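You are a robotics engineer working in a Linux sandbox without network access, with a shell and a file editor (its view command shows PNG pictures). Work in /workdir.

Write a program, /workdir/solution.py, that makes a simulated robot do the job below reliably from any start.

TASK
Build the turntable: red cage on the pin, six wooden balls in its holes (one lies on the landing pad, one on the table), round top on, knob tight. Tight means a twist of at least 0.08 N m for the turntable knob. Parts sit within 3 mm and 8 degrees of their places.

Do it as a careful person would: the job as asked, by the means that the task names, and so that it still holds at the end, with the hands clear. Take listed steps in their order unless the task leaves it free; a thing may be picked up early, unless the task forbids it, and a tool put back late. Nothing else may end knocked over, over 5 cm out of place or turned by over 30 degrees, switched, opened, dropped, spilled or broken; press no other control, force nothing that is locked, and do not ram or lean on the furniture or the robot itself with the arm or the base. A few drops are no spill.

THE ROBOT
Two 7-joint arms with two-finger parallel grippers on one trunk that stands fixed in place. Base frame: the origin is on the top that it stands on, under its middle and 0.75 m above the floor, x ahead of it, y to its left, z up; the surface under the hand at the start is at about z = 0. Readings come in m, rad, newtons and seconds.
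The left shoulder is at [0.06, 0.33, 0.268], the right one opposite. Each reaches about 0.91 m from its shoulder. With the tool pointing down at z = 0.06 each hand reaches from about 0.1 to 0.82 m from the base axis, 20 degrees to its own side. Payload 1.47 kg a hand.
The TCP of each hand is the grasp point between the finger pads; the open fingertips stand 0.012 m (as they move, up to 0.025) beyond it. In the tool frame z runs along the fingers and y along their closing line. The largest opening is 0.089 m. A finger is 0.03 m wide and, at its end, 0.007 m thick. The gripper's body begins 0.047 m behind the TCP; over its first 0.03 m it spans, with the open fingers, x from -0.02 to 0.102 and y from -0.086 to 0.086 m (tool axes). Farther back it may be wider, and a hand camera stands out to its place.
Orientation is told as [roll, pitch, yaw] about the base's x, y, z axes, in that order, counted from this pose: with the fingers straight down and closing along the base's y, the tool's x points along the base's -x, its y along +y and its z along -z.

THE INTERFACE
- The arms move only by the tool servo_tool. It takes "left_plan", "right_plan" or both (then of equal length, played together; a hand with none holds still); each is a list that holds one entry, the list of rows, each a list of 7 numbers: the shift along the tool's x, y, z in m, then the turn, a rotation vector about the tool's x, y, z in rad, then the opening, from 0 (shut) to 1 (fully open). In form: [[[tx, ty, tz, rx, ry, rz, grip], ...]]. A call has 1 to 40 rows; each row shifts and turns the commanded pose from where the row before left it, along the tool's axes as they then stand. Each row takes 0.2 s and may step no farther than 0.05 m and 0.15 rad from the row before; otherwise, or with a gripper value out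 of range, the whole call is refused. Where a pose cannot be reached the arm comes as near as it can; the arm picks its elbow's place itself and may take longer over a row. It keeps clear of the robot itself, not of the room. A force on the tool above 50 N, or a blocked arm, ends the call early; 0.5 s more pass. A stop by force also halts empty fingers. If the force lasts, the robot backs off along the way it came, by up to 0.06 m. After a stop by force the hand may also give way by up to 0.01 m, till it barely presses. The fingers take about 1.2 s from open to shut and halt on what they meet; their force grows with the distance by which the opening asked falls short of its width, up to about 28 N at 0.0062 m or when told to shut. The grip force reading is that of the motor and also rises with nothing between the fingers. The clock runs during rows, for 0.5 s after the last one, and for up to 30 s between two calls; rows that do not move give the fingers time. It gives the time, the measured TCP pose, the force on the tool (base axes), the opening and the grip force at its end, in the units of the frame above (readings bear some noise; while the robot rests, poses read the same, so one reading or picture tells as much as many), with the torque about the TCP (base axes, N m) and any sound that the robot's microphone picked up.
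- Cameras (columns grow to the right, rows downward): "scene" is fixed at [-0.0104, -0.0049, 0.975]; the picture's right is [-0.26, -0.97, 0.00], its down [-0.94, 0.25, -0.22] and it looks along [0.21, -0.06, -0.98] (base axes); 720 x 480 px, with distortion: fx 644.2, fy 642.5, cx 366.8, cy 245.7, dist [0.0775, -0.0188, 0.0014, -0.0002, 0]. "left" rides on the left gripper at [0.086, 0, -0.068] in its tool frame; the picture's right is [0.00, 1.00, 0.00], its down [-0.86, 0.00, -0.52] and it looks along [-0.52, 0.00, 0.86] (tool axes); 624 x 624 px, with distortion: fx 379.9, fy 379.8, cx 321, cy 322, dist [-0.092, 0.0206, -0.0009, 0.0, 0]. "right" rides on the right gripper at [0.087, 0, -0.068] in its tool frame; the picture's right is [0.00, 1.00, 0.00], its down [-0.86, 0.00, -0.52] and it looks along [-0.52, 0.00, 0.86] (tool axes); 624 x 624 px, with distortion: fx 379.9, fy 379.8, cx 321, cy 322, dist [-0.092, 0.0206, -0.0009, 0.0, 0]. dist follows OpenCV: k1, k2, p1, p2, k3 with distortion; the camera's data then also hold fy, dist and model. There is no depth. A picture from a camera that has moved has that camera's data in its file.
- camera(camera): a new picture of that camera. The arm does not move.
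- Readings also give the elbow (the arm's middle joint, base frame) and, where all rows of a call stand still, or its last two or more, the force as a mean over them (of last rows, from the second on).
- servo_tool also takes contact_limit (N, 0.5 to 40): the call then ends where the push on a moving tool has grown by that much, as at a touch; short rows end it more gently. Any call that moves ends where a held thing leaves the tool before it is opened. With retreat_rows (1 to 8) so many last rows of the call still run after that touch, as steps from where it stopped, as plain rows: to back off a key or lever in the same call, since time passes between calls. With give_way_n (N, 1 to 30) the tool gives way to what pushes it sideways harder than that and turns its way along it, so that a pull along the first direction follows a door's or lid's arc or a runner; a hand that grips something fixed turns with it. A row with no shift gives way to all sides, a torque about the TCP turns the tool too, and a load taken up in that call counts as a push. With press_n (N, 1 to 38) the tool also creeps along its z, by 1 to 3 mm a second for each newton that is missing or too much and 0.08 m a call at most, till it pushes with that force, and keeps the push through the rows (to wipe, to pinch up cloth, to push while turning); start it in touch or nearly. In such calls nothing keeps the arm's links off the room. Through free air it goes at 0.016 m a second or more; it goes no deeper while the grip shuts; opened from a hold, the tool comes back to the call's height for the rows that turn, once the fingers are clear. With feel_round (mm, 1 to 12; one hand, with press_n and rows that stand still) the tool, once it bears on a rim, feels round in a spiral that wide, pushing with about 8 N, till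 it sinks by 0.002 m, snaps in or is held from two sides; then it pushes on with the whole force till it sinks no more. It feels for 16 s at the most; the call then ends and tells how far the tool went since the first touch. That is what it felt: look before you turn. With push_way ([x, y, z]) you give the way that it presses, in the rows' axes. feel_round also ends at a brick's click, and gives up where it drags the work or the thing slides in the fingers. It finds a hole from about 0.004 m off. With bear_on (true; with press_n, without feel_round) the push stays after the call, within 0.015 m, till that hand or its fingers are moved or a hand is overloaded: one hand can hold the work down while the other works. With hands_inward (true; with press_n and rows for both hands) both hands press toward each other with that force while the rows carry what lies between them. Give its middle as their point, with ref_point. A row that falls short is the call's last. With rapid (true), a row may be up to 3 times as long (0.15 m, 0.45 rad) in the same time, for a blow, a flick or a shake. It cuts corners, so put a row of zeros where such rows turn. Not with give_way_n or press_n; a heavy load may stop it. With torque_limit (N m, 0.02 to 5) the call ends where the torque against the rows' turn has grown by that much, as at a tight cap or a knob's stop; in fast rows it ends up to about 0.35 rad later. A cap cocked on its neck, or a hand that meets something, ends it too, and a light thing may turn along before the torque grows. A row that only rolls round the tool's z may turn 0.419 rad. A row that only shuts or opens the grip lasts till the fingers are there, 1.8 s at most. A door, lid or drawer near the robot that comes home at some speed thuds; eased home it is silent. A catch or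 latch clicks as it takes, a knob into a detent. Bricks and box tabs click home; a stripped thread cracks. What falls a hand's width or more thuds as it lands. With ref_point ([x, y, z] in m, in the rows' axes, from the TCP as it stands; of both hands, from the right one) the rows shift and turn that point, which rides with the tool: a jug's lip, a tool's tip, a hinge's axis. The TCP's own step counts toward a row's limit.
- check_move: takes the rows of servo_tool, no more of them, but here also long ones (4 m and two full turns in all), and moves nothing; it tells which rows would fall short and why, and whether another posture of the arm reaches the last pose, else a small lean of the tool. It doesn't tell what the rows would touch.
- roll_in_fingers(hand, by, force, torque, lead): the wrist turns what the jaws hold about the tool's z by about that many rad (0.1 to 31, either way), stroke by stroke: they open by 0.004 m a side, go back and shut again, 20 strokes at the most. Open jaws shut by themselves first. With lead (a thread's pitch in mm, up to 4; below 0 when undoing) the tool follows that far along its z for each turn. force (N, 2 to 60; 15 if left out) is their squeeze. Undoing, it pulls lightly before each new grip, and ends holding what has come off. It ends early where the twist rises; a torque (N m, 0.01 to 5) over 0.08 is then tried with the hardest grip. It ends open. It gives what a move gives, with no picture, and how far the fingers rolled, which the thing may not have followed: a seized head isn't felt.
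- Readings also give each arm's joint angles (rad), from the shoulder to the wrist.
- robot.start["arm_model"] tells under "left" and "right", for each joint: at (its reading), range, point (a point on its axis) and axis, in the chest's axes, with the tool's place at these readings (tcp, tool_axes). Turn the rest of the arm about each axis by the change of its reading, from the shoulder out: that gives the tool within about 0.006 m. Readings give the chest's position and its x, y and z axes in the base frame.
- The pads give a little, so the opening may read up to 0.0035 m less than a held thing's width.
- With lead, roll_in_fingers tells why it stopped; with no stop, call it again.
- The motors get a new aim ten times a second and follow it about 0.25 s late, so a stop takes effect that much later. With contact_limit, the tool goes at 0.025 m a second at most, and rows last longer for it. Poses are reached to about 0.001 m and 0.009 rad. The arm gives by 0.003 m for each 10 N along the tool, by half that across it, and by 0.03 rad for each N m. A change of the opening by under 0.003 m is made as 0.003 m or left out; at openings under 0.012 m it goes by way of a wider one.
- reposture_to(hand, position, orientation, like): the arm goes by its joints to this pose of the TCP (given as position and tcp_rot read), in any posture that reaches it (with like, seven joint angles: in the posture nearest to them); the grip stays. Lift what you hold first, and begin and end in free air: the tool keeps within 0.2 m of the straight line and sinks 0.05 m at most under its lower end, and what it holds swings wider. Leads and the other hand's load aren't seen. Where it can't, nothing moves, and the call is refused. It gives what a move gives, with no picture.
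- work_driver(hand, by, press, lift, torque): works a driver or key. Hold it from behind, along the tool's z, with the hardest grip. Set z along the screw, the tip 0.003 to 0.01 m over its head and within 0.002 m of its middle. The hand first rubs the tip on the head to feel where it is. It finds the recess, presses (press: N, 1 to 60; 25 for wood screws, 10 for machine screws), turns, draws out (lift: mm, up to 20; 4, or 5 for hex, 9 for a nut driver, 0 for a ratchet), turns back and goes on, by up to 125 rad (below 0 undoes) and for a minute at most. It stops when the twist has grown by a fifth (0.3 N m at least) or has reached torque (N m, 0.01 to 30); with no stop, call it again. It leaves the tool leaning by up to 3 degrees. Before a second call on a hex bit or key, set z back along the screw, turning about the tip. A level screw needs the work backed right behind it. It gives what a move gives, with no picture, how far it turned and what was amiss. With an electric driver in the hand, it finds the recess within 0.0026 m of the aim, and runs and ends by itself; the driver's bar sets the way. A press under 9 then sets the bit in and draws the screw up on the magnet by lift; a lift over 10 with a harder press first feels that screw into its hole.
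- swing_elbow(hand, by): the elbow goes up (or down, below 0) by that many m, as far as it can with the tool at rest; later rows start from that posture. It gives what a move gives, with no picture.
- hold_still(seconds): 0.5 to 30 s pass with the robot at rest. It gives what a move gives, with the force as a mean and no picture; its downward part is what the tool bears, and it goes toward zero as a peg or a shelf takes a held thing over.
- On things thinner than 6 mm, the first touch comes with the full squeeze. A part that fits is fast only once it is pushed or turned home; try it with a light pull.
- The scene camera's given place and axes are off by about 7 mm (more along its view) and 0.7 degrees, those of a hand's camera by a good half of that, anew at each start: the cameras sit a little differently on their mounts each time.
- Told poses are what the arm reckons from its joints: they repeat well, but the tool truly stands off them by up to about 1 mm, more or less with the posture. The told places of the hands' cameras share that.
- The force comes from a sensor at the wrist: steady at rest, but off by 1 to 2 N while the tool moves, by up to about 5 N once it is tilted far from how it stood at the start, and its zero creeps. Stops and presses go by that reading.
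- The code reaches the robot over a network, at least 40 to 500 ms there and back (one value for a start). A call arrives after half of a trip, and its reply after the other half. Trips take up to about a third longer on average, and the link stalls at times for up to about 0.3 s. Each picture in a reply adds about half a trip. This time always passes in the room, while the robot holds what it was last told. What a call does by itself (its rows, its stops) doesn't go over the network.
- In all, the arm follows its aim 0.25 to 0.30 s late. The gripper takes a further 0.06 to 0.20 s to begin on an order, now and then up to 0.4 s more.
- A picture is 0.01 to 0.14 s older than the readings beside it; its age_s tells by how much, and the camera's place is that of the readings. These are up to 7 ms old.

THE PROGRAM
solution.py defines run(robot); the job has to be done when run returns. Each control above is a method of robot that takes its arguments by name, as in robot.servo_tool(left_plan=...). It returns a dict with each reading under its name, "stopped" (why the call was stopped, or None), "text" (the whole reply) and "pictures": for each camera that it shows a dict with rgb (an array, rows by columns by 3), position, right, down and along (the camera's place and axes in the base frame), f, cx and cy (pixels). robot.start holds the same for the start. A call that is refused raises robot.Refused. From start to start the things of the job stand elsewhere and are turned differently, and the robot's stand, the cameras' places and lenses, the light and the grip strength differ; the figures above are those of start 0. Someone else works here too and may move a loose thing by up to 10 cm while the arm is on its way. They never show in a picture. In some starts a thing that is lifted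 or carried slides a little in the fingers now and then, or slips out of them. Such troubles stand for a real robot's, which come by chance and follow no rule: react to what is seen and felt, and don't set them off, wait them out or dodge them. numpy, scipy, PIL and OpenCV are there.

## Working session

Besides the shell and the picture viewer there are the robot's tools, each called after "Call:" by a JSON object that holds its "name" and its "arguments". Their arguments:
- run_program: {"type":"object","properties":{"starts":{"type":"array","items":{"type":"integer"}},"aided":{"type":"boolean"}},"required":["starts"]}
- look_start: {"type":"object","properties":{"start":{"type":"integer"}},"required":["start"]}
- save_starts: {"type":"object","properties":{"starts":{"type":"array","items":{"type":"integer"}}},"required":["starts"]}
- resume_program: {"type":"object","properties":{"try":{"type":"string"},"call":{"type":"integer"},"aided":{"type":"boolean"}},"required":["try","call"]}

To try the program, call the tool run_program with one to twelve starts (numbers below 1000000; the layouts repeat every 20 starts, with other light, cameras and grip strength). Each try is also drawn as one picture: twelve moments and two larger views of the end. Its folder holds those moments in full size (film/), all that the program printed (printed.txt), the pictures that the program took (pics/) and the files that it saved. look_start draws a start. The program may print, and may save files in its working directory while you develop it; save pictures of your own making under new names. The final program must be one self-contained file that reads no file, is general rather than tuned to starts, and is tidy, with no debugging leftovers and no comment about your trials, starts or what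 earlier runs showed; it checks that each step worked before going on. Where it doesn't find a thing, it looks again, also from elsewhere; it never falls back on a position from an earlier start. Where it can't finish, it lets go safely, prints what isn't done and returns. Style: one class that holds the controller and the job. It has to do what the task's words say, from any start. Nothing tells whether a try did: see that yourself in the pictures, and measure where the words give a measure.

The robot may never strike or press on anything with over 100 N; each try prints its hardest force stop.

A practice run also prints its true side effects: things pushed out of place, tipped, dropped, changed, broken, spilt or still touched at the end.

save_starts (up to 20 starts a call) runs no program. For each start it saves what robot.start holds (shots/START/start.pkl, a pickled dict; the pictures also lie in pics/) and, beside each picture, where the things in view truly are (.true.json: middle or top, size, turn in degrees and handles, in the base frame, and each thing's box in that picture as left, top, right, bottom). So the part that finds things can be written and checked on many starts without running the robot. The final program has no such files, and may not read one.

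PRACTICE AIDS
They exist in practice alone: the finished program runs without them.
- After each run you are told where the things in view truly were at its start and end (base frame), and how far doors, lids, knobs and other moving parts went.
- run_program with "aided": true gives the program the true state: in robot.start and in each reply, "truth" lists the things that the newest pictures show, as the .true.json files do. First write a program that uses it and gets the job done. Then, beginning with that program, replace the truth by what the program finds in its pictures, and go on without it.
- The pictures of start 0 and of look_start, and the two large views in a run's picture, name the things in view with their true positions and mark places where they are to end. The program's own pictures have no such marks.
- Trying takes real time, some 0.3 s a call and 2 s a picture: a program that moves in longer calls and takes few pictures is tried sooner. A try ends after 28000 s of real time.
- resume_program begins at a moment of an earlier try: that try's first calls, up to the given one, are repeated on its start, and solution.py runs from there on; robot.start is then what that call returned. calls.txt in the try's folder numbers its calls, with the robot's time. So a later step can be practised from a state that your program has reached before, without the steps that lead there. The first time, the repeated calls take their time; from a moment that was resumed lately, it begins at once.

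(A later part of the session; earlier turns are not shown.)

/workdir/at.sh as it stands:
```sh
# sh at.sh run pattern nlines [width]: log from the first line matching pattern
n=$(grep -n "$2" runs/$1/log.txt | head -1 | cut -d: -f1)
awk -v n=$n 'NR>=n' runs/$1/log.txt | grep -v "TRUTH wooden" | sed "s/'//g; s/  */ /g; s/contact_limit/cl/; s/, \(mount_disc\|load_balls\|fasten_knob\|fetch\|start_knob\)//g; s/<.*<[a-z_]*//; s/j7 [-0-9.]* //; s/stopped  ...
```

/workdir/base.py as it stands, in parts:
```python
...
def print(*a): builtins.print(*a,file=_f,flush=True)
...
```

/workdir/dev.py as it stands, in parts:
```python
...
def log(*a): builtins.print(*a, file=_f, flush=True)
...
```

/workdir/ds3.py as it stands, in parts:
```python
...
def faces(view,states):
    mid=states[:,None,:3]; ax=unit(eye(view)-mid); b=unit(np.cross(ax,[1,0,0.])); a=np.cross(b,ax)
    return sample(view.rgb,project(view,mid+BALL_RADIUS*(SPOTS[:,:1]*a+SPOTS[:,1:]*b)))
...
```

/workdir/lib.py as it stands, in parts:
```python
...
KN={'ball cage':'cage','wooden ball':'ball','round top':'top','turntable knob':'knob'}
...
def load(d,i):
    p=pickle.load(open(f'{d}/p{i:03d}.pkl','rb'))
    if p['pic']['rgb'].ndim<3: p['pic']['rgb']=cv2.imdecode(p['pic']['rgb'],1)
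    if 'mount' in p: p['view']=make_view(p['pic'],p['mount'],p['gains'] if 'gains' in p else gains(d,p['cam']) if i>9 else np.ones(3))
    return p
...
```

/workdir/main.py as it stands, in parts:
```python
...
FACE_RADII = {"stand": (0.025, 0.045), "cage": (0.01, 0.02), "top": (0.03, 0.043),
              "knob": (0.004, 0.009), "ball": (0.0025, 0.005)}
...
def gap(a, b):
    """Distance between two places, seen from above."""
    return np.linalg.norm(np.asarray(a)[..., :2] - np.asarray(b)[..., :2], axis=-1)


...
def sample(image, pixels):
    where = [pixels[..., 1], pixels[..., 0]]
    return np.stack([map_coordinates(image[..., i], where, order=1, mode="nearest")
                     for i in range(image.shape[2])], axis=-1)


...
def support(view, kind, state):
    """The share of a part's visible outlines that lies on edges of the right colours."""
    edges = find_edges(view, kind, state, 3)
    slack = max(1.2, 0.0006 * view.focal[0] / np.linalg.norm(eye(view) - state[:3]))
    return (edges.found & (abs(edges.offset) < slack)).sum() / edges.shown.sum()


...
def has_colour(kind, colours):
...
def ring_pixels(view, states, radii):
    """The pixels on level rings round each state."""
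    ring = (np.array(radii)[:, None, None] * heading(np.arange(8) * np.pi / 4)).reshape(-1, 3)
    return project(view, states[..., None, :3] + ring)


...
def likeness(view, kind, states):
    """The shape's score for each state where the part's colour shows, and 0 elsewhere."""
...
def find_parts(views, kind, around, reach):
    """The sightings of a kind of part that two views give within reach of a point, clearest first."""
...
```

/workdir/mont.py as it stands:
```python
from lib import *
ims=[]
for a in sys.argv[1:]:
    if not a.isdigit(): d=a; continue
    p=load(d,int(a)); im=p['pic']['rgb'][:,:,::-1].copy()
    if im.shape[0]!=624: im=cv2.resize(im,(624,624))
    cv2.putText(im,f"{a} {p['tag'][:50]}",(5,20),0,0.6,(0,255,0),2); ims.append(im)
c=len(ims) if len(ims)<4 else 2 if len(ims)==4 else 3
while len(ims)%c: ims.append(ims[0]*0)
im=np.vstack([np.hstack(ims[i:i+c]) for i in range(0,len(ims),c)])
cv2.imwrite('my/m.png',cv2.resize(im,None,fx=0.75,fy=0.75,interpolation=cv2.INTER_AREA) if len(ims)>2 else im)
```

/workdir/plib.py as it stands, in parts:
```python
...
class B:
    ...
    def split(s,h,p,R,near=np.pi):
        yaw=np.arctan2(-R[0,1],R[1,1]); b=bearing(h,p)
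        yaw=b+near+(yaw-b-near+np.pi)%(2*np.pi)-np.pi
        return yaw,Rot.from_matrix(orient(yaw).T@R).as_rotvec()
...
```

Call:
{"name": "run_program", "arguments": {"starts": [517,518,519,537,539,520], "aided": true}}

```text
start 517: the program ran to its end; ended at 942 s after 447 calls; force stops 0; side effects: none; picture: runs/022_start517/film.png
truly, at the start (base frame, m): ball cage middle [0.21, 0.048, 0.013], turned -78.0 degrees; wooden ball middle [0.162, -0.042, 0.014], turned -90.0 degrees; wooden ball middle [0.162, -0.086, 0.014], turned -90.0 degrees; wooden ball middle [0.21, -0.042, 0.014], turned 90.0 degrees; wooden ball middle [0.21, -0.086, 0.014], turned 90.0 degrees; wooden ball middle [0.39, -0.037, 0.028], turned -89.0 degrees; wooden ball middle [0.21, 0.173, 0.01], turned 121.0 degrees; round top middle [0.197, -0.379, 0.018], turned 39.0 degrees; turntable knob middle [0.26, -0.064, 0.012], turned -90.0 degrees; cardboard ball run middle [0.477, -0.262, 0.105], turned -89.0 degrees; right arrow key middle [0.346, 0.202, 0.104], slid to -0.0 (shut 0.0, open 0.002); right shift key middle [0.358, 0.225, 0.104], slid to -0.0 (shut 0.0, open 0.002); down arrow key middle [0.334, 0.219, 0.104], slid to -0.0 (shut 0.0, open 0.002); black banana plug middle [0.493, 0.208, 0.114], turned -55.0 degrees; enter key middle [0.379, 0.235, 0.104], slid to -0.0 (shut 0.0, open 0.002); backslash key middle [0.401, 0.243, 0.104], slid to -0.0 (shut 0.0, open 0.002)
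truly, at the end (base frame, m): ball cage middle [0.211, -0.19, 0.047], turned -58.0 degrees; round top middle [0.211, -0.19, 0.066], turned 89.0 degrees; turntable knob middle [0.211, -0.19, 0.084], turned 129.0 degrees; left arrow key middle [0.311, 0.253, 0.104], slid to -0.0 (shut 0.0, open 0.002); up arrow key middle [0.323, 0.236, 0.104], slid to -0.0 (shut 0.0, open 0.002); full stop key middle [0.33, 0.265, 0.104], slid to -0.0 (shut 0.0, open 0.002); down arrow key middle [0.334, 0.219, 0.104], slid to -0.0 (shut 0.0, open 0.002); slash key middle [0.34, 0.251, 0.104], slid to -0.0 (shut 0.0, open 0.002); comma key middle [0.321, 0.278, 0.104], slid to -0.0 (shut 0.0, open 0.002); M key middle [0.311, 0.292, 0.104], slid to -0.0 (shut 0.0, open 0.002); right shift key middle [0.358, 0.225, 0.104], slid to -0.0 (shut 0.0, open 0.002); right arrow key middle [0.346, 0.202, 0.104], slid to -0.0 (shut 0.0, open 0.002); semicolon key middle [0.354, 0.271, 0.104], slid to -0.0 (shut 0.0, open 0.002); L key middle [0.344, 0.284, 0.104], slid to -0.0 (shut 0.0, open 0.002); N key middle [0.302, 0.306, 0.104], slid to -0.0 (shut 0.0, open 0.002); apostrophe key middle [0.363, 0.257, 0.104], slid to -0.0 (shut 0.0, open 0.002)
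truly, parts that move: right arrow key slides from 0 (shut) to 2 (open) mm: -0 at the start, -0 to -0 on the way, -0 at the end; right shift key slides from 0 (shut) to 2 (open) mm: -0 at the start, -0 to -0 on the way, -0 at the end; down arrow key slides from 0 (shut) to 2 (open) mm: -0 at the start, -0 to -0 on the way, -0 at the end; enter key slides from 0 (shut) to 2 (open) mm: -0 at the start, -0 to -0 on the way, -0 at the end; backslash key slides from 0 (shut) to 2 (open) mm: -0 at the start, -0 to -0 on the way, -0 at the end; left arrow key slides from 0 (shut) to 2 (open) mm: -0 at the start, -0 to -0 on the way, -0 at the end; up arrow key slides from 0 (shut) to 2 (open) mm: -0 at the start, -0 to -0 on the way, -0 at the end; full stop key slides from 0 (shut) to 2 (open) mm: -0 at the start, -0 to -0 on the way, -0 at the end
The turntable is built.

start 518: the program ran to its end; ended at 780 s after 379 calls; force stops 0; side effects: none; picture: runs/022_start518/film.png
truly, at the start (base frame, m): ball cage middle [0.26, 0.048, 0.013], turned -78.0 degrees; wooden ball middle [0.212, -0.042, 0.014], turned -90.0 degrees; wooden ball middle [0.212, -0.086, 0.014], turned -90.0 degrees; wooden ball middle [0.26, -0.042, 0.014], turned 90.0 degrees; wooden ball middle [0.26, -0.086, 0.014], turned 90.0 degrees; wooden ball middle [0.427, -0.049, 0.028], turned -89.0 degrees; wooden ball middle [0.299, 0.147, 0.01], turned 72.0 degrees; round top middle [0.242, -0.379, 0.018], turned -153.0 degrees; turntable knob middle [0.31, -0.064, 0.012], turned -90.0 degrees; cardboard ball run middle [0.513, -0.274, 0.105], turned -89.0 degrees; right arrow key middle [0.396, 0.202, 0.104], slid to -0.0 (shut 0.0, open 0.002); down arrow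 key middle [0.384, 0.219, 0.104], slid to -0.0 (shut 0.0, open 0.002); right shift key middle [0.408, 0.225, 0.104], slid to -0.0 (shut 0.0, open 0.002); up arrow key middle [0.373, 0.236, 0.104], slid to -0.0 (shut 0.0, open 0.002); enter key middle [0.429, 0.235, 0.104], slid to -0.0 (shut 0.0, open 0.002); slash key middle [0.39, 0.251, 0.104], slid to -0.0 (shut 0.0, open 0.002)
truly, at the end (base frame, m): ball cage middle [0.26, -0.19, 0.047], turned -76.0 degrees; round top middle [0.26, -0.19, 0.066], turned -104.0 degrees; turntable knob middle [0.26, -0.19, 0.084], turned 129.0 degrees; left arrow key middle [0.361, 0.253, 0.104], slid to -0.0 (shut 0.0, open 0.002); space key middle [0.325, 0.305, 0.104], slid to -0.0 (shut 0.0, open 0.002); up arrow key middle [0.373, 0.236, 0.104], slid to -0.0 (shut 0.0, open 0.002); full stop key middle [0.38, 0.265, 0.104], slid to -0.0 (shut 0.0, open 0.002); down arrow key middle [0.384, 0.219, 0.104], slid to -0.0 (shut 0.0, open 0.002); slash key middle [0.39, 0.251, 0.104], slid to -0.0 (shut 0.0, open 0.002); K key middle [0.385, 0.298, 0.104], slid to -0.0 (shut 0.0, open 0.002); right arrow key middle [0.396, 0.202, 0.104], slid to -0.0 (shut 0.0, open 0.002); L key middle [0.394, 0.284, 0.104], slid to -0.0 (shut 0.0, open 0.002); semicolon key middle [0.404, 0.271, 0.104], slid to -0.0 (shut 0.0, open 0.002); right shift key middle [0.408, 0.225, 0.104], slid to -0.0 (shut 0.0, open 0.002); apostrophe key middle [0.413, 0.257, 0.104], slid to -0.0 (shut 0.0, open 0.002); alt key middle [0.289, 0.356, 0.104], slid to -0.0 (shut 0.0, open 0.002)
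truly, parts that move: right arrow key slides from 0 (shut) to 2 (open) mm: -0 at the start, -0 to -0 on the way, -0 at the end; down arrow key slides from 0 (shut) to 2 (open) mm: -0 at the start, -0 to -0 on the way, -0 at the end; right shift key slides from 0 (shut) to 2 (open) mm: -0 at the start, -0 to -0 on the way, -0 at the end; up arrow key slides from 0 (shut) to 2 (open) mm: -0 at the start, -0 to -0 on the way, -0 at the end; enter key slides from 0 (shut) to 2 (open) mm: -0 at the start, -0 to -0 on the way, -0 at the end; slash key slides from 0 (shut) to 2 (open) mm: -0 at the start, -0 to -0 on the way, -0 at the end; left arrow key slides from 0 (shut) to 2 (open) mm: -0 at the start, -0 to -0 on the way, -0 at the end; space key slides from 0 (shut) to 2 (open) mm: -0 at the start, -0 to -0 on the way, -0 at the end
The turntable is built.

start 519: the program ran to its end; ended at 1021 s after 458 calls; force stops 0; side effects: none; picture: runs/022_start519/film.png
truly, at the start (base frame, m): ball cage middle [0.21, -0.002, 0.013], turned -78.0 degrees; wooden ball middle [0.162, -0.092, 0.014], turned -90.0 degrees; wooden ball middle [0.162, -0.136, 0.014], turned -90.0 degrees; wooden ball middle [0.21, -0.092, 0.014], turned 90.0 degrees; wooden ball middle [0.21, -0.136, 0.014], turned 90.0 degrees; wooden ball middle [0.404, -0.074, 0.028], turned -89.0 degrees; wooden ball middle [0.227, 0.145, 0.01], turned 76.0 degrees; round top middle [0.232, -0.435, 0.017], turned 110.0 degrees; turntable knob middle [0.284, -0.118, 0.012], turned -172.0 degrees; black banana plug middle [0.493, 0.158, 0.114], turned -55.0 degrees; short black jumper wire middle [0.543, 0.08, 0.06]; red banana plug middle [0.512, 0.171, 0.114], turned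 -55.0 degrees; green signal wire middle [0.551, 0.139, 0.097]; short white jumper wire middle [0.541, 0.078, 0.048]; green signal wire middle [0.537, 0.145, 0.088]; short green jumper wire middle [0.547, 0.073, 0.04]
truly, at the end (base frame, m): ball cage middle [0.21, -0.239, 0.047], turned -78.0 degrees; round top middle [0.21, -0.239, 0.066], turned 169.0 degrees; turntable knob middle [0.21, -0.24, 0.084], turned 39.0 degrees; space key middle [0.275, 0.255, 0.104], slid to -0.0 (shut 0.0, open 0.002); left arrow key middle [0.311, 0.203, 0.104], slid to -0.0 (shut 0.0, open 0.002); full stop key middle [0.33, 0.215, 0.104], slid to -0.0 (shut 0.0, open 0.002); slash key middle [0.34, 0.201, 0.104], slid to -0.0 (shut 0.0, open 0.002); up arrow key middle [0.323, 0.186, 0.104], slid to -0.0 (shut 0.0, open 0.002); down arrow key middle [0.334, 0.169, 0.104], slid to -0.0 (shut 0.0, open 0.002); right shift key middle [0.358, 0.175, 0.104], slid to -0.0 (shut 0.0, open 0.002); enter key middle [0.379, 0.185, 0.104], slid to -0.0 (shut 0.0, open 0.002); right arrow key middle [0.346, 0.152, 0.104], slid to -0.0 (shut 0.0, open 0.002); backslash key middle [0.401, 0.193, 0.104], slid to -0.0 (shut 0.0, open 0.002); carrying handle middle [0.277, 0.192, 0.043], turned to 0.0 degrees (shut 0.0, open 90.0); black banana plug middle [0.493, 0.158, 0.114], turned -55.0 degrees; case computer middle [0.421, 0.293, 0.057], turned -55.0 degrees
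truly, parts that move: right shift key slides from 0 (shut) to 2 (open) mm: -0 at the start, -0 to -0 on the way, -0 at the end; enter key slides from 0 (shut) to 2 (open) mm: -0 at the start, -0 to -0 on the way, -0 at the end; right arrow key slides from 0 (shut) to 2 (open) mm: -0 at the start, -0 to -0 on the way, -0 at the end; carrying handle turns from 0 (shut) to 90 (open) degrees: 0 at the start, 0 to 0 on the way, 0 at the end; down arrow key slides from 0 (shut) to 2 (open) mm: -0 at the start, -0 to -0 on the way, -0 at the end; up arrow key slides from 0 (shut) to 2 (open) mm: -0 at the start, -0 to -0 on the way, -0 at the end; slash key slides from 0 (shut) to 2 (open) mm: -0 at the start, -0 to -0 on the way, -0 at the end; left arrow key slides from 0 (shut) to 2 (open) mm: -0 at the start, -0 to -0 on the way, -0 at the end
The turntable is built.

start 537: the program ran to its end; ended at 828 s after 392 calls; force stops 0; side effects: none; picture: runs/022_start537/film.png
truly, at the start (base frame, m): ball cage middle [0.21, 0.048, 0.013], turned -78.0 degrees; wooden ball middle [0.162, -0.042, 0.014], turned -90.0 degrees; wooden ball middle [0.162, -0.086, 0.014], turned -90.0 degrees; wooden ball middle [0.21, -0.042, 0.014], turned 90.0 degrees; wooden ball middle [0.21, -0.086, 0.014], turned 90.0 degrees; wooden ball middle [0.39, -0.037, 0.028], turned -89.0 degrees; wooden ball middle [0.21, 0.173, 0.01], turned 121.0 degrees; round top middle [0.197, -0.379, 0.018], turned 39.0 degrees; turntable knob middle [0.26, -0.064, 0.012], turned -90.0 degrees; right arrow key middle [0.346, 0.202, 0.104], slid to -0.0 (shut 0.0, open 0.002); down arrow key middle [0.334, 0.219, 0.104], slid to -0.0 (shut 0.0, open 0.002); right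 shift key middle [0.358, 0.225, 0.104], slid to -0.0 (shut 0.0, open 0.002); enter key middle [0.379, 0.235, 0.104], slid to -0.0 (shut 0.0, open 0.002); black banana plug middle [0.493, 0.208, 0.114], turned -55.0 degrees; up arrow key middle [0.323, 0.236, 0.104], slid to -0.0 (shut 0.0, open 0.002); backslash key middle [0.401, 0.243, 0.104], slid to -0.0 (shut 0.0, open 0.002)
truly, at the end (base frame, m): ball cage middle [0.21, -0.191, 0.047], turned -80.0 degrees; round top middle [0.21, -0.191, 0.066], turned 90.0 degrees; turntable knob middle [0.21, -0.19, 0.084], turned 117.0 degrees; left arrow key middle [0.311, 0.253, 0.104], slid to -0.0 (shut 0.0, open 0.002); up arrow key middle [0.323, 0.236, 0.104], slid to -0.0 (shut 0.0, open 0.002); full stop key middle [0.33, 0.265, 0.104], slid to -0.0 (shut 0.0, open 0.002); down arrow key middle [0.334, 0.219, 0.104], slid to -0.0 (shut 0.0, open 0.002); slash key middle [0.34, 0.251, 0.104], slid to -0.0 (shut 0.0, open 0.002); comma key middle [0.321, 0.278, 0.104], slid to -0.0 (shut 0.0, open 0.002); M key middle [0.311, 0.292, 0.104], slid to -0.0 (shut 0.0, open 0.002); right shift key middle [0.358, 0.225, 0.104], slid to -0.0 (shut 0.0, open 0.002); right arrow key middle [0.346, 0.202, 0.104], slid to -0.0 (shut 0.0, open 0.002); semicolon key middle [0.354, 0.271, 0.104], slid to -0.0 (shut 0.0, open 0.002); L key middle [0.344, 0.284, 0.104], slid to -0.0 (shut 0.0, open 0.002); N key middle [0.302, 0.306, 0.104], slid to -0.0 (shut 0.0, open 0.002); apostrophe key middle [0.363, 0.257, 0.104], slid to -0.0 (shut 0.0, open 0.002)
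truly, parts that move: right arrow key slides from 0 (shut) to 2 (open) mm: -0 at the start, -0 to -0 on the way, -0 at the end; down arrow key slides from 0 (shut) to 2 (open) mm: -0 at the start, -0 to -0 on the way, -0 at the end; right shift key slides from 0 (shut) to 2 (open) mm: -0 at the start, -0 to -0 on the way, -0 at the end; enter key slides from 0 (shut) to 2 (open) mm: -0 at the start, -0 to -0 on the way, -0 at the end; up arrow key slides from 0 (shut) to 2 (open) mm: -0 at the start, -0 to -0 on the way, -0 at the end; backslash key slides from 0 (shut) to 2 (open) mm: -0 at the start, -0 to -0 on the way, -0 at the end; left arrow key slides from 0 (shut) to 2 (open) mm: -0 at the start, -0 to -0 on the way, -0 at the end; full stop key slides from 0 (shut) to 2 (open) mm: -0 at the start, -0 to -0 on the way, -0 at the end
The turntable is built.

start 539: the program ran to its end; ended at 992 s after 455 calls; force stops 0; side effects: none; picture: runs/022_start539/film.png
truly, at the start (base frame, m): ball cage middle [0.21, -0.002, 0.013], turned -78.0 degrees; wooden ball middle [0.162, -0.092, 0.014], turned -90.0 degrees; wooden ball middle [0.162, -0.136, 0.014], turned -90.0 degrees; wooden ball middle [0.21, -0.092, 0.014], turned 90.0 degrees; wooden ball middle [0.21, -0.136, 0.014], turned 90.0 degrees; wooden ball middle [0.404, -0.074, 0.028], turned -89.0 degrees; wooden ball middle [0.227, 0.145, 0.01], turned 76.0 degrees; round top middle [0.232, -0.435, 0.017], turned 110.0 degrees; turntable knob middle [0.284, -0.118, 0.012], turned -172.0 degrees; cardboard ball run middle [0.49, -0.3, 0.105], turned -89.0 degrees; right arrow key middle [0.346, 0.152, 0.104], slid to -0.0 (shut 0.0, open 0.002); down arrow key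 middle [0.334, 0.169, 0.104], slid to -0.0 (shut 0.0, open 0.002); right shift key middle [0.358, 0.175, 0.104], slid to -0.0 (shut 0.0, open 0.002); up arrow key middle [0.323, 0.186, 0.104], slid to -0.0 (shut 0.0, open 0.002); enter key middle [0.379, 0.185, 0.104], slid to -0.0 (shut 0.0, open 0.002); slash key middle [0.34, 0.201, 0.104], slid to -0.0 (shut 0.0, open 0.002)
truly, at the end (base frame, m): ball cage middle [0.211, -0.241, 0.047], turned -89.0 degrees; round top middle [0.211, -0.242, 0.066], turned 168.0 degrees; turntable knob middle [0.211, -0.241, 0.084], turned 37.0 degrees; M key middle [0.311, 0.242, 0.104], slid to -0.0 (shut 0.0, open 0.002); N key middle [0.302, 0.256, 0.104], slid to -0.0 (shut 0.0, open 0.002); comma key middle [0.321, 0.228, 0.104], slid to -0.0 (shut 0.0, open 0.002); space key middle [0.275, 0.255, 0.104], slid to -0.0 (shut 0.0, open 0.002); B key middle [0.292, 0.269, 0.104], slid to -0.0 (shut 0.0, open 0.002); K key middle [0.335, 0.248, 0.104], slid to -0.0 (shut 0.0, open 0.002); left arrow key middle [0.311, 0.203, 0.104], slid to -0.0 (shut 0.0, open 0.002); full stop key middle [0.33, 0.215, 0.104], slid to -0.0 (shut 0.0, open 0.002); L key middle [0.344, 0.234, 0.104], slid to -0.0 (shut 0.0, open 0.002); V key middle [0.282, 0.283, 0.104], slid to -0.0 (shut 0.0, open 0.002); G key middle [0.306, 0.289, 0.104], slid to -0.0 (shut 0.0, open 0.002); slash key middle [0.34, 0.201, 0.104], slid to -0.0 (shut 0.0, open 0.002); semicolon key middle [0.354, 0.221, 0.104], slid to -0.0 (shut 0.0, open 0.002)
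truly, parts that move: right arrow key slides from 0 (shut) to 2 (open) mm: -0 at the start, -0 to -0 on the way, -0 at the end; down arrow key slides from 0 (shut) to 2 (open) mm: -0 at the start, -0 to -0 on the way, -0 at the end; right shift key slides from 0 (shut) to 2 (open) mm: -0 at the start, -0 to -0 on the way, -0 at the end; up arrow key slides from 0 (shut) to 2 (open) mm: -0 at the start, -0 to -0 on the way, -0 at the end; enter key slides from 0 (shut) to 2 (open) mm: -0 at the start, -0 to -0 on the way, -0 at the end; slash key slides from 0 (shut) to 2 (open) mm: -0 at the start, -0 to -0 on the way, -0 at the end; M key slides from 0 (shut) to 2 (open) mm: -0 at the start, -0 to -0 on the way, -0 at the end; N key slides from 0 (shut) to 2 (open) mm: -0 at the start, -0 to -0 on the way, -0 at the end
The turntable is built.

start 520: the program ran to its end; ended at 726 s after 366 calls; force stops 0; side effects: none; picture: runs/022_start520/film.png
truly, at the start (base frame, m): ball cage middle [0.26, 0.048, 0.013], turned -78.0 degrees; wooden ball middle [0.212, -0.042, 0.014], turned -90.0 degrees; wooden ball middle [0.212, -0.086, 0.014], turned -90.0 degrees; wooden ball middle [0.26, -0.042, 0.014], turned 90.0 degrees; wooden ball middle [0.26, -0.086, 0.014], turned 90.0 degrees; wooden ball middle [0.445, -0.073, 0.028], turned -92.0 degrees; wooden ball middle [0.274, 0.158, 0.01], turned 93.0 degrees; round top middle [0.193, -0.379, 0.015], turned 178.0 degrees; turntable knob middle [0.319, -0.09, 0.012], turned -23.0 degrees; right arrow key middle [0.396, 0.202, 0.104], slid to -0.0 (shut 0.0, open 0.002); right shift key middle [0.408, 0.225, 0.104], slid to -0.0 (shut 0.0, open 0.002); enter key middle [0.429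, 0.235, 0.104], slid to -0.0 (shut 0.0, open 0.002); down arrow key middle [0.384, 0.219, 0.104], slid to -0.0 (shut 0.0, open 0.002); backslash key middle [0.451, 0.243, 0.104], slid to -0.0 (shut 0.0, open 0.002); black banana plug middle [0.543, 0.208, 0.114], turned -55.0 degrees; up arrow key middle [0.373, 0.236, 0.104], slid to -0.0 (shut 0.0, open 0.002)
truly, at the end (base frame, m): ball cage middle [0.259, -0.191, 0.047], turned -70.0 degrees; round top middle [0.26, -0.191, 0.066], turned -154.0 degrees; turntable knob middle [0.26, -0.191, 0.084], turned -173.0 degrees; left arrow key middle [0.361, 0.253, 0.104], slid to -0.0 (shut 0.0, open 0.002); space key middle [0.325, 0.305, 0.104], slid to -0.0 (shut 0.0, open 0.002); up arrow key middle [0.373, 0.236, 0.104], slid to -0.0 (shut 0.0, open 0.002); M key middle [0.361, 0.292, 0.104], slid to -0.0 (shut 0.0, open 0.002); comma key middle [0.371, 0.278, 0.104], slid to -0.0 (shut 0.0, open 0.002); N key middle [0.352, 0.306, 0.104], slid to -0.0 (shut 0.0, open 0.002); full stop key middle [0.38, 0.265, 0.104], slid to -0.0 (shut 0.0, open 0.002); down arrow key middle [0.384, 0.219, 0.104], slid to -0.0 (shut 0.0, open 0.002); B key middle [0.342, 0.319, 0.104], slid to -0.0 (shut 0.0, open 0.002); V key middle [0.333, 0.333, 0.104], slid to -0.0 (shut 0.0, open 0.002); K key middle [0.385, 0.298, 0.104], slid to -0.0 (shut 0.0, open 0.002); J key middle [0.375, 0.312, 0.104], slid to -0.0 (shut 0.0, open 0.002); L key middle [0.394, 0.284, 0.104], slid to -0.0 (shut 0.0, open 0.002)
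truly, parts that move: right arrow key slides from 0 (shut) to 2 (open) mm: -0 at the start, -0 to -0 on the way, -0 at the end; right shift key slides from 0 (shut) to 2 (open) mm: -0 at the start, -0 to -0 on the way, -0 at the end; enter key slides from 0 (shut) to 2 (open) mm: -0 at the start, -0 to -0 on the way, -0 at the end; down arrow key slides from 0 (shut) to 2 (open) mm: -0 at the start, -0 to -0 on the way, -0 at the end; backslash key slides from 0 (shut) to 2 (open) mm: -0 at the start, -0 to -0 on the way, -0 at the end; up arrow key slides from 0 (shut) to 2 (open) mm: -0 at the start, -0 to -0 on the way, -0 at the end; left arrow key slides from 0 (shut) to 2 (open) mm: -0 at the start, -0 to -0 on the way, -0 at the end; space key slides from 0 (shut) to 2 (open) mm: -0 at the start, -0 to -0 on the way, -0 at the end
The turntable is built.
```

```bash
cd /workdir; python3 sm.py runs/022*; grep -h "out of reach\|blocked" runs/022*/log.txt | sed "s/t=[0-9.]* //; s/F \[.*j7//" | cut -c1-260; grep -h CHECKFAIL runs/022*/log.txt | awk '{print $3, $4}' | sort | uniq -c; grep CHECKFAIL runs/022_start519/log.txt | cut -c1-210 | head -30
```

```text
022_start517 SCc+. . Bb+. b+. b+. b+. b+. b+. TtTttTtTtTt+. Kk+. .  | cf 0 cpu 95 pics 94 calls 447 | The turntable is built.
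022_start518 SCc+. . Bb+. b+. b+. b+. b+. b+. Tt+. Kk+. .  | cf 0 cpu 71 pics 77 calls 379 | The turntable is built.
022_start519 SCc NOGRASP@59 c+. . Bb+. b+. b+. b+. b+. b+. Tt+. Kk+. .  | cf 5 cpu 70 pics 79 calls 457 | The turntable is built.
022_start520 SCc+. . Bb+. b+. b+. b+. b+. b+. Tt+. Kk+. .  | cf 0 cpu 72 pics 76 calls 366 | The turntable is built.
022_start537 SCc+. . Bb+. b+. b+. b+. b+. b+. Tt+. Kk+. .  | cf 1 cpu 67 pics 76 calls 392 | The turntable is built.
022_start539 SCc+. . Bb+. b+. b+. b+. b+. b+. Tt+. Kk+. .  | cf 16 cpu 67 pics 76 calls 455 | The turntable is built.
#267 l [0.2085, -0.2223, 0.1631] [0.0, -0.207, 0.812]  -0.499 ['look', 'spot', 'seated']   {'left hand out of reach, approached as far as the arm can': 'row 28 (row 28: the arm would meet the other arm; short by 0.002 m and 0.122 rad)'}
      4 choose<look<spot<seated<fasten_knob left
     10 choose<look<spot<seated<load_balls left
      1 choose<look<spot<seated<mount_disc<mount_cage left
      2 choose<look<spot<seated<mount_disc<mount_top left
      4 choose<look<spot<seated<start_knob<fasten_knob left
      1 choose<run_down<fasten_knob left
#311 CHECKFAIL choose<look<spot<seated<mount_disc<mount_top left hand would fall short: row 4, 5, 6, 7, 8, 9, 10, 11, 12 (row 4: the arm would meet the other arm; short by 0.001 m and 0.14 rad; another posture 
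#347 CHECKFAIL choose<look<spot<seated<start_knob<fasten_knob left hand would fall short: row 2, 3, 4, 5, 6, 7 (row 2: the arm would meet the other arm; short by 0.004 m and 0.14 rad; another posture of the arm
#352 CHECKFAIL choose<look<spot<seated<start_knob<fasten_knob left hand would fall short: row 4, 5, 6, 7, 8, 9, 10, 11, 12 (row 4: the arm would meet the other arm; short by 0.002 m and 0.279 rad; another postu
#443 CHECKFAIL choose<look<spot<seated<fasten_knob left hand would fall short: row 7, 8, 9, 10, 11 (row 7: the arm would meet the other arm; short by 0.002 m and 0.14 rad; another posture of the arm reaches the
#449 CHECKFAIL choose<look<spot<seated<fasten_knob left hand would fall short: row 4, 5, 6, 7, 8, 9, 10, 11, 12 (row 4: the arm would meet the other arm; short by 0.002 m and 0.279 rad; another posture of the a
```

```bash
cd /workdir && grep "SPOT top\|SEEN top\|PLAN.*top" runs/022_start517/log.txt | cut -c1-150; sh at.sh 022_start519 "PLAN left cage" 14
```

```text
   SPOT top [ 0.2809 -0.3093  0.014 ] 0.38 pics 58 59
     SEEN top 0.38 [ 0.1969 -0.38    0.0173  0.0065 -0.1566  0.    ] 0.97 err [-0.1 -1.4  2.3] tilt 9
   SPOT top [ 0.1969 -0.38    0.0173] 0.32 pics 60 61
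     SEEN top 0.32 [ 0.1966 -0.3797  0.018   0.0113 -0.1676  0.    ] 0.50 err [-0.4 -1.2  3. ] tilt 9
   SPOT top [ 0.2109 -0.1893  0.059 ] 0.38 pics 62 63
     SEEN top 0.38 [ 0.1987 -0.3774  0.0147 -0.0064 -0.1491  0.    ] 0.76 err [ 1.6  1.1 -0.4] tilt 9
     SEEN top 0.38 [ 0.4783 -0.252   0.0759  0.3382 -0.2005  0.    ] 0.40 err [282.2 126.5  60.6] tilt 9
   SPOT top [ 0.1987 -0.3774  0.0147] 0.32 pics 64 65
     SEEN top 0.32 [ 0.1965 -0.3799  0.0179  0.0028 -0.163   0.    ] 0.50 err [-0.5 -1.4  2.8] tilt 9
   SPOT top [ 0.4783 -0.252   0.0759] 0.32 pics 66 67
   SPOT top [ 0.4309 -0.3893  0.014 ] 0.38 pics 68 69
     SEEN top 0.38 [ 0.3916 -0.4055  0.0555  0.2224 -0.1852  0.    ] 0.40 err [195.3 -27.   40.4] tilt 9
   SPOT top [ 0.3916 -0.4055  0.0555] 0.32 pics 70 71
   SPOT top [ 0.0709 -0.1893  0.014 ] 0.38 pics 72 73
     SEEN top 0.38 [ 0.1983 -0.3765  0.0152 -0.012  -0.1709  0.    ] 0.58 err [1.3 2.  0.2] tilt 9
   SPOT top [ 0.1983 -0.3765  0.0152] 0.32 pics 74 75
     SEEN top 0.32 [ 0.1966 -0.3798  0.0184  0.0029 -0.1665  0.    ] 0.50 err [-0.3 -1.3  3.3] tilt 9
   SPOT top [ 0.2409 -0.5493  0.014 ] 0.38 pics 76 77
     SEEN top 0.38 [ 0.1959 -0.3799  0.0181 -0.0068 -0.1657  0.    ] 0.99 err [-1.1 -1.4  3.1] tilt 9
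   SPOT top [ 0.1959 -0.3799  0.0181] 0.32 pics 78 79
     SEEN top 0.32 [ 0.1965 -0.3797  0.0181  0.0019 -0.1677  0.    ] 0.95 err [-0.4 -1.2  3.1] tilt 9
   PLAN right top cost 4.05 yaw 0.35 lean 0.35
   SPOT top [ 0.2109 -0.1893  0.0629] 0.2 pics 82 83
     SEEN top 0.2 [ 0.2108 -0.1898  0.0628 -0.0113 -0.003   0.    ] 0.80 err [ 0.7  0.2 -0.2] tilt 0
 PLAN left cage cost 3.16 yaw -0.17 lean 0.07
#53 t=92.2 l [0.2117 -0.0007 0.2502] [0.004 0.066 -0.173] F [0.0 0.1 0.1] Tz 0.0 w 0.0417 0.1 [grasp] 
#54 t=99.8 l [0.2129 -0.0008 0.0825] [-0.002 0.07 -0.171] F [-0.1 0.1 0.1] Tz 0.0 w 0.0417 0.2 [grasp] {cl: 4} 
#55 pic 14 left snap
#56 t=103.3 l [0.2116 -0.0019 0.0441] [-0.002 0.07 -0.171] F [-0.1 -0.1 0.0] Tz 0.0 w 0.0417 0.1 [steer grasp] {cl: 4} 
#57 t=105.5 l [0.2122 -0.0022 0.0468] [-0.002 0.068 -0.171] F [-0.4 0.7 1.0] Tz 0.0 w 0.0 22.2 [grip grasp] STOP r1: the held thing left the tool; the commanded pose is now the measured one 
#58 t=107.2 l [0.2125 -0.0022 0.047] [-0.002 0.068 -0.169] F [-0.4 0.2 0.0] Tz 0.0 w 0.042 0.1 [grip grasp] 
#59 t=109.5 l [0.2109 -0.0013 0.2716] [-0.002 0.07 -0.171] F [0.0 0.0 -0.5] Tz 0.0 w 0.042 0.2 [grasp] 
 GRASP cage False
#61 t=112.5 l [0.2526 0.0543 0.252] [-0.004 0.22 0.005] F [-0.7 0.5 -0.3] Tz 0.01 w 0.0888 0.1 [look spot sightings] 
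#62 pic 15 left snap
 TRUTH ball cage [0.208 -0.007 0.013] -66.0 0
#64 t=115.0 l [0.2537 -0.0554 0.252] [-0.004 0.218 0.005] F [-0.6 0.5 0.1] Tz 0.01 w 0.0888 0.3 [look spot sightings] 
#65 pic 16 left snap
```

```bash
cd /workdir && python3 mont.py runs/022_start517 60 61 78 79; cat lib.py; python3 - <<'E'
import sys; sys.path.insert(0,'/workdir')
from lib import *
import main as M, numpy as np
st=np.array([0.1966,-0.3797,0.018,0.0113,-0.1676,0])
for i in (60,61,78,79):
    v=load('runs/022_start517',i)['view']
    f=M.sample(v.rgb,M.ring_pixels(v,st[None],M.FACE_RADII['top']))[0]
    print(i,M.has_colour('top',f).mean(),M.likeness(v,'top',st[None]),M.support(v,'top',st)); print(f.round().astype(int).tolist())
E
```

```text
from main import *
import pickle,glob,time,sys
np.set_printoptions(suppress=True,linewidth=200,precision=3)
KN={'ball cage':'cage','wooden ball':'ball','round top':'top','turntable knob':'knob'}
import functools
@functools.lru_cache(None)
def gains(d,h):
    P=[load(d,i) for i in range(2,10)]; st=P[-1]['stand']['right']
    mat=1+np.vstack([sample(p['view'].rgb,ring_pixels(p['view'],st*[1,1,0],[0.068,0.074])) for p in P if p['cam']==h and 'calibrate' in p['tag']])
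    return MAT_TINT/np.percentile(mat/mat[:,:1],70,axis=0)
def load(d,i):
    p=pickle.load(open(f'{d}/p{i:03d}.pkl','rb'))
    if p['pic']['rgb'].ndim<3: p['pic']['rgb']=cv2.imdecode(p['pic']['rgb'],1)
    if 'mount' in p: p['view']=make_view(p['pic'],p['mount'],p['gains'] if 'gains' in p else gains(d,p['cam']) if i>9 else np.ones(3))
    return p
def loadall(d): return [load(d,i) for i in range(len(glob.glob(d+'/p*.pkl')))]
60 0.25 [0.] 1.0
[[197, 171, 117], [151, 120, 72], [235, 242, 205], [233, 241, 214], [233, 241, 214], [235, 242, 225], [235, 243, 220], [238, 244, 215], [238, 245, 208], [238, 230, 167], [236, 244, 220], [232, 241, 223], [232, 240, 222], [235, 241, 232], [235, 243, 215], [237, 242, 188]]
61 1.0 [0.991] 0.875
[[197, 167, 114], [94, 70, 40], [239, 222, 161], [241, 233, 174], [240, 233, 173], [239, 238, 185], [241, 233, 179], [242, 233, 179], [244, 232, 174], [231, 199, 129], [240, 236, 181], [239, 239, 187], [239, 238, 183], [239, 241, 194], [240, 236, 181], [241, 217, 150]]
78 1.0 [0.971] 1.0
[[218, 188, 129], [159, 126, 75], [255, 255, 227], [255, 255, 238], [255, 255, 235], [254, 255, 246], [254, 255, 244], [253, 255, 235], [254, 255, 227], [255, 251, 182], [254, 255, 239], [254, 255, 246], [254, 255, 245], [255, 255, 254], [254, 255, 237], [254, 255, 202]]
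79 1.0 [0.991] 0.875
[[196, 165, 112], [104, 78, 46], [249, 232, 170], [249, 241, 183], [250, 243, 181], [248, 247, 192], [250, 245, 187], [251, 244, 188], [253, 244, 184], [240, 206, 134], [251, 247, 191], [248, 248, 195], [248, 246, 190], [249, 252, 203], [250, 247, 190], [249, 225, 155]]
```

View /workdir/my/m.png

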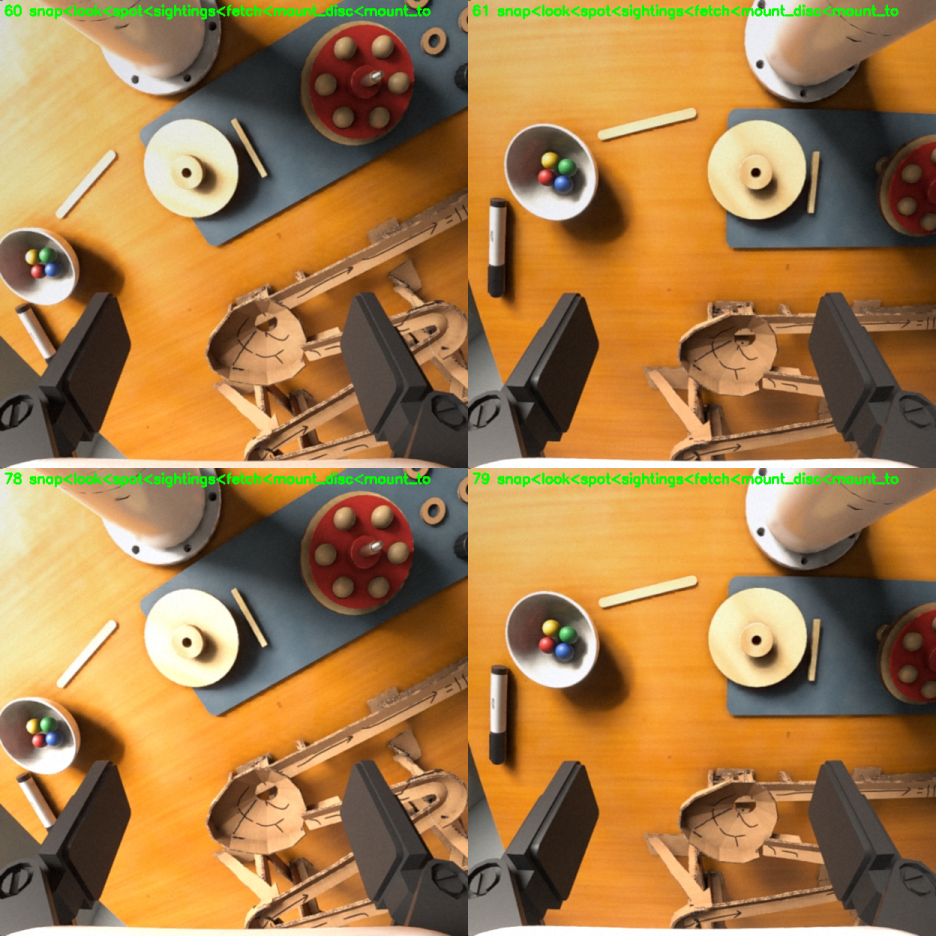

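```bash
cd /workdir && cat > t30.py <<'E'
from lib import *
import re
out=[]
for d in sorted(glob.glob('runs/01[5-9]*')+glob.glob('runs/02*')):
    L=open(d+'/log.txt').read().split('\n')
    for k,l in enumerate(L):
        m=re.match(r'\s+SPOT (top|stand|ball|knob|cage) .* pics (\d+) (\d+)',l)
        if m and 'SEEN' in L[k+1]:
            kind=m[1]; st=np.array(L[k+1].split('[')[1].split(']')[0].split(),float); cl=float(L[k+1].split(']')[1].split()[0])
            if kind=='top' and st[0]>0.37: continue
            for i in (int(m[2]),int(m[3])):
                try: v=load(d,i)['view']
                except Exception as e: continue
                f=sample(v.rgb,ring_pixels(v,st[None],FACE_RADII[kind]))[0]
                out.append((kind,d[5:],i,cl,f,np.percentile(v.rgb.reshape(-1,3),99.5,axis=0)))
pickle.dump(out,open('my/faces.pkl','wb'))
E
python3 t30.py; python3 - <<'E'
import sys; sys.path.insert(0,'/workdir')
from lib import *
out=pickle.load(open('/workdir/my/faces.pkl','rb'))
for kind in ('top','stand','ball','knob','cage'):
    o=sorted([(has_colour(kind,f).mean(),d,i,cl,np.median(f,0).round(),w.round()) for k,d,i,cl,f,w in out if k==kind],key=lambda r:r[0])
    print(kind,len(o))
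    for r in o[:10]: print('  ',*r)
E
```

```text
top 266
   0.25 022_start517 60 0.5 [235. 241. 214.] [255. 247. 237.]
   0.25 022_start517 74 0.5 [235. 242. 217.] [255. 247. 237.]
   0.3125 022_start517 64 0.5 [241. 248. 223.] [255. 254. 244.]
   0.6875 019_start401 89 0.99 [171. 141. 108.] [255. 255. 244.]
   0.6875 020_start411 95 0.72 [254. 243. 182.] [255. 255. 255.]
   0.6875 021_start513 60 0.98 [242. 244. 193.] [246. 252. 244.]
   0.75 018_start315 73 0.94 [232. 232. 186.] [233. 234. 216.]
   0.8125 019_start401 91 0.99 [198. 167. 115.] [254. 255. 247.]
   0.8125 019_start401 94 0.99 [198. 167. 115.] [255. 255. 251.]
   0.8125 021_start507 58 0.9 [247. 247. 198.] [252. 255. 255.]
stand 110
   0.875 019_start403 20 0.81 [143. 117.  76.] [225. 214. 199.]
   0.875 020_start417 19 0.8 [169. 138.  85.] [246. 235. 220.]
   0.875 020_start417 20 0.8 [152. 119.  70.] [232. 216. 201.]
   0.9375 019_start403 19 0.81 [142. 116.  72.] [212. 205. 192.]
   0.9375 020_start402 20 0.98 [151. 122.  76.] [254. 234. 176.]
   1.0 015_start100 0 0.97 [165. 134.  88.] [255. 255. 246.]
   1.0 015_start100 1 0.97 [155. 124.  79.] [255. 254. 237.]
   1.0 015_start102 0 0.98 [117.  98.  65.] [213. 209. 168.]
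   1.0 015_start102 1 0.98 [124. 105.  70.] [224. 226. 215.]
   1.0 015_start109 0 0.99 [143. 118.  77.] [222. 198. 152.]
ball 916
   0.0 019_start400 133 0.26 [103. 117. 121.] [244. 234. 219.]
   0.0 020_start405 101 0.27 [110. 124. 126.] [230. 198. 187.]
   0.625 015_start119 21 0.54 [56. 40. 22.] [255. 245. 216.]
   0.625 019_start403 31 0.6 [56. 39. 22.] [208. 181. 167.]
   0.625 019_start403 77 0.66 [69. 46. 28.] [239. 208. 174.]
   0.625 020_start411 31 0.62 [60. 43. 25.] [255. 232. 214.]
   0.625 021_start513 21 0.55 [60. 43. 25.] [254. 255. 253.]
   0.6875 019_start403 76 0.66 [55. 39. 24.] [205. 178. 165.]
   0.6875 019_start403 103 0.34 [92. 65. 41.] [210. 201. 190.]
   0.6875 020_start411 52 0.65 [63. 45. 25.] [255. 212. 196.]
knob 340
   0.0 020_start411 118 0.18 [64. 31. 20.] [255. 255. 255.]
   0.5625 020_start411 113 0.17 [50. 42. 36.] [255. 255. 245.]
   0.75 020_start417 119 0.21 [31. 26. 26.] [229. 224. 209.]
   0.8125 019_start401 136 0.17 [39. 31. 24.] [243. 242. 229.]
   0.8125 022_start518 73 0.46 [22. 21. 19.] [235. 177. 151.]
   0.875 017_start211 72 0.4 [22. 20. 17.] [237. 189. 173.]
   0.875 017_start211 73 0.4 [22. 22. 19.] [236. 208. 165.]
   0.875 017_start211 74 0.59 [20. 19. 17.] [225. 180. 165.]
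   0.875 018_start308 72 0.39 [24. 23. 20.] [255. 222. 205.]
   0.875 018_start316 72 0.56 [22. 21. 19.] [193. 158. 145.]
cage 1036
   0.75 015_start100 61 0.61 [98. 30. 24.] [250. 255. 249.]
   0.75 019_start401 86 0.43 [65. 19. 14.] [255. 255. 253.]
   0.8125 015_start100 27 0.79 [104.  33.  27.] [255. 255. 254.]
   0.8125 015_start117 51 0.64 [76. 23. 19.] [248. 255. 250.]
   0.8125 016_start118 27 0.81 [90. 37. 32.] [253. 252. 240.]
   0.8125 016_start118 33 0.77 [86. 36. 29.] [248. 247. 235.]
   0.8125 016_start118 39 0.72 [90. 40. 35.] [255. 255. 255.]
   0.8125 016_start118 51 0.62 [81. 33. 30.] [254. 253. 241.]
   0.8125 016_start120 27 0.69 [103.  33.  27.] [255. 244. 223.]
   0.8125 016_start120 57 0.48 [114.  34.  28.] [255. 245. 224.]
```

```bash
cd /workdir && nproc && cat > t31.py <<'E'
from lib import *
import main as M, re
from multiprocessing import Pool
old=M.has_colour
def new(kind, colours):
    if kind in('cage','knob'): return old(kind,colours)
    red, green, blue = np.moveaxis(colours + 1.0, -1, 0)
    wood = (red > 35) & (green > 0.63 * red) & (green < 1.03 * red) & (blue > 0.33 * red) & (blue < 0.86 * red)
    return wood | (np.minimum(red, green) > 195)
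jobs=[]
for d in sorted(glob.glob('runs/01[5-8]*')+glob.glob('runs/022*')):
    L=open(d+'/log.txt').read().split('\n')
    for k,l in enumerate(L):
        m=re.match(r'\s+SPOT (top|ball) \[(.*)\] (0\.3\d) pics (\d+) (\d+)',l)
        if m and (m[3]=='0.38' or m[1]=='top' or float(m[2].split()[2])>0.02 or float(m[2].split()[1])>0.05): jobs.append((d,m[1],np.array(m[2].split(),float),float(m[3]),int(m[4]),int(m[5])))
def work(j):
    d,kind,t,dist,a,b=j; P=[load(d,a),load(d,b)]; T=np.array([q['centre'] for p in P for q in p['truth'] if KN.get(q['name'])==kind]+[[9,9,9]])
    res=[]
    for f in (old,new):
        M.has_colour=f; t0=time.process_time()
        S=M.find_parts([p['view'] for p in P],kind,t,0.3 if dist>0.35 else 0.12)
        res.append(([(round(s.clarity,2),bool(gap(T,s.state).min()<0.008),s.state[:3]) for s in S],time.process_time()-t0))
    return j,res
with Pool(4) as p: R=p.map(work,jobs,1)
for kind in('ball','top'):
  for dist in (0.38,0.32):
    for w in (0,1):
        S=[(s,j) for j,r in R if j[1]==kind and j[3]==dist for s in r[w][0]]
        tr=sorted(s[0] for s,j in S if s[1]); fa=sorted(((s[0],j[0][5:],j[4],s[2]) for s,j in S if not s[1] and s[2][2]>0.002),key=lambda r:-r[0])
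        print(kind,dist,'new' if w else 'old','true',len(tr),[float(x) for x in tr[:6]],'false',len(fa),[(float(f[0]),)+f[1:] for f in fa[:4]],'t %.2f'%np.mean([r[w][1] for j,r in R if j[1]==kind and j[3]==dist]))
E
time python3 t31.py
```

```text
2
ball 0.38 old true 272 [0.27, 0.28, 0.29, 0.3, 0.3, 0.3] false 42 [(0.6, '016_start107', 20, array([ 0.293, -0.203,  0.043])), (0.59, '016_start107', 20, array([ 0.286, -0.168,  0.046])), (0.57, '017_start213', 20, array([ 0.291, -0.153,  0.042])), (0.57, '017_start213', 20, array([ 0.284, -0.117,  0.044]))] t 3.55
ball 0.38 new true 272 [0.27, 0.28, 0.29, 0.3, 0.3, 0.3] false 100 [(0.6, '016_start107', 20, array([ 0.293, -0.203,  0.043])), (0.59, '016_start107', 20, array([ 0.286, -0.168,  0.046])), (0.59, '017_start206', 110, array([ 0.318, -0.175,  0.047])), (0.59, '022_start519', 23, array([ 0.236, -0.216,  0.044]))] t 3.96
ball 0.32 old true 75 [0.44, 0.45, 0.46, 0.46, 0.47, 0.48] false 0 [] t 0.72
ball 0.32 new true 75 [0.44, 0.45, 0.46, 0.46, 0.47, 0.48] false 0 [] t 0.64
top 0.38 old true 33 [0.58, 0.65, 0.76, 0.77, 0.8, 0.8] false 8 [(0.42, '018_start316', 58, array([ 0.472, -0.339,  0.059])), (0.41, '018_start315', 70, array([ 0.516, -0.451,  0.072])), (0.4, '016_start118', 58, array([ 0.43 , -0.42 ,  0.062])), (0.4, '022_start517', 62, array([ 0.478, -0.252,  0.076]))] t 3.59
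top 0.38 new true 33 [0.58, 0.65, 0.76, 0.77, 0.8, 0.8] false 13 [(0.51, '022_start517', 76, array([ 0.191, -0.6  ,  0.026])), (0.42, '018_start316', 58, array([ 0.472, -0.339,  0.059])), (0.41, '018_start315', 70, array([ 0.516, -0.451,  0.072])), (0.4, '016_start118', 58, array([ 0.43 , -0.42 ,  0.062]))] t 4.17
top 0.32 old true 33 [0.5, 0.5, 0.5, 0.63, 0.64, 0.69] false 1 [(0.42, '015_start100', 64, array([ 0.086, -0.339,  0.025]))] t 0.72
top 0.32 new true 33 [0.63, 0.64, 0.69, 0.85, 0.85, 0.91] false 1 [(0.42, '015_start100', 64, array([ 0.086, -0.339,  0.025]))] t 0.65
real	7m42.651s
user	14m31.750s
sys	0m35.670s
```

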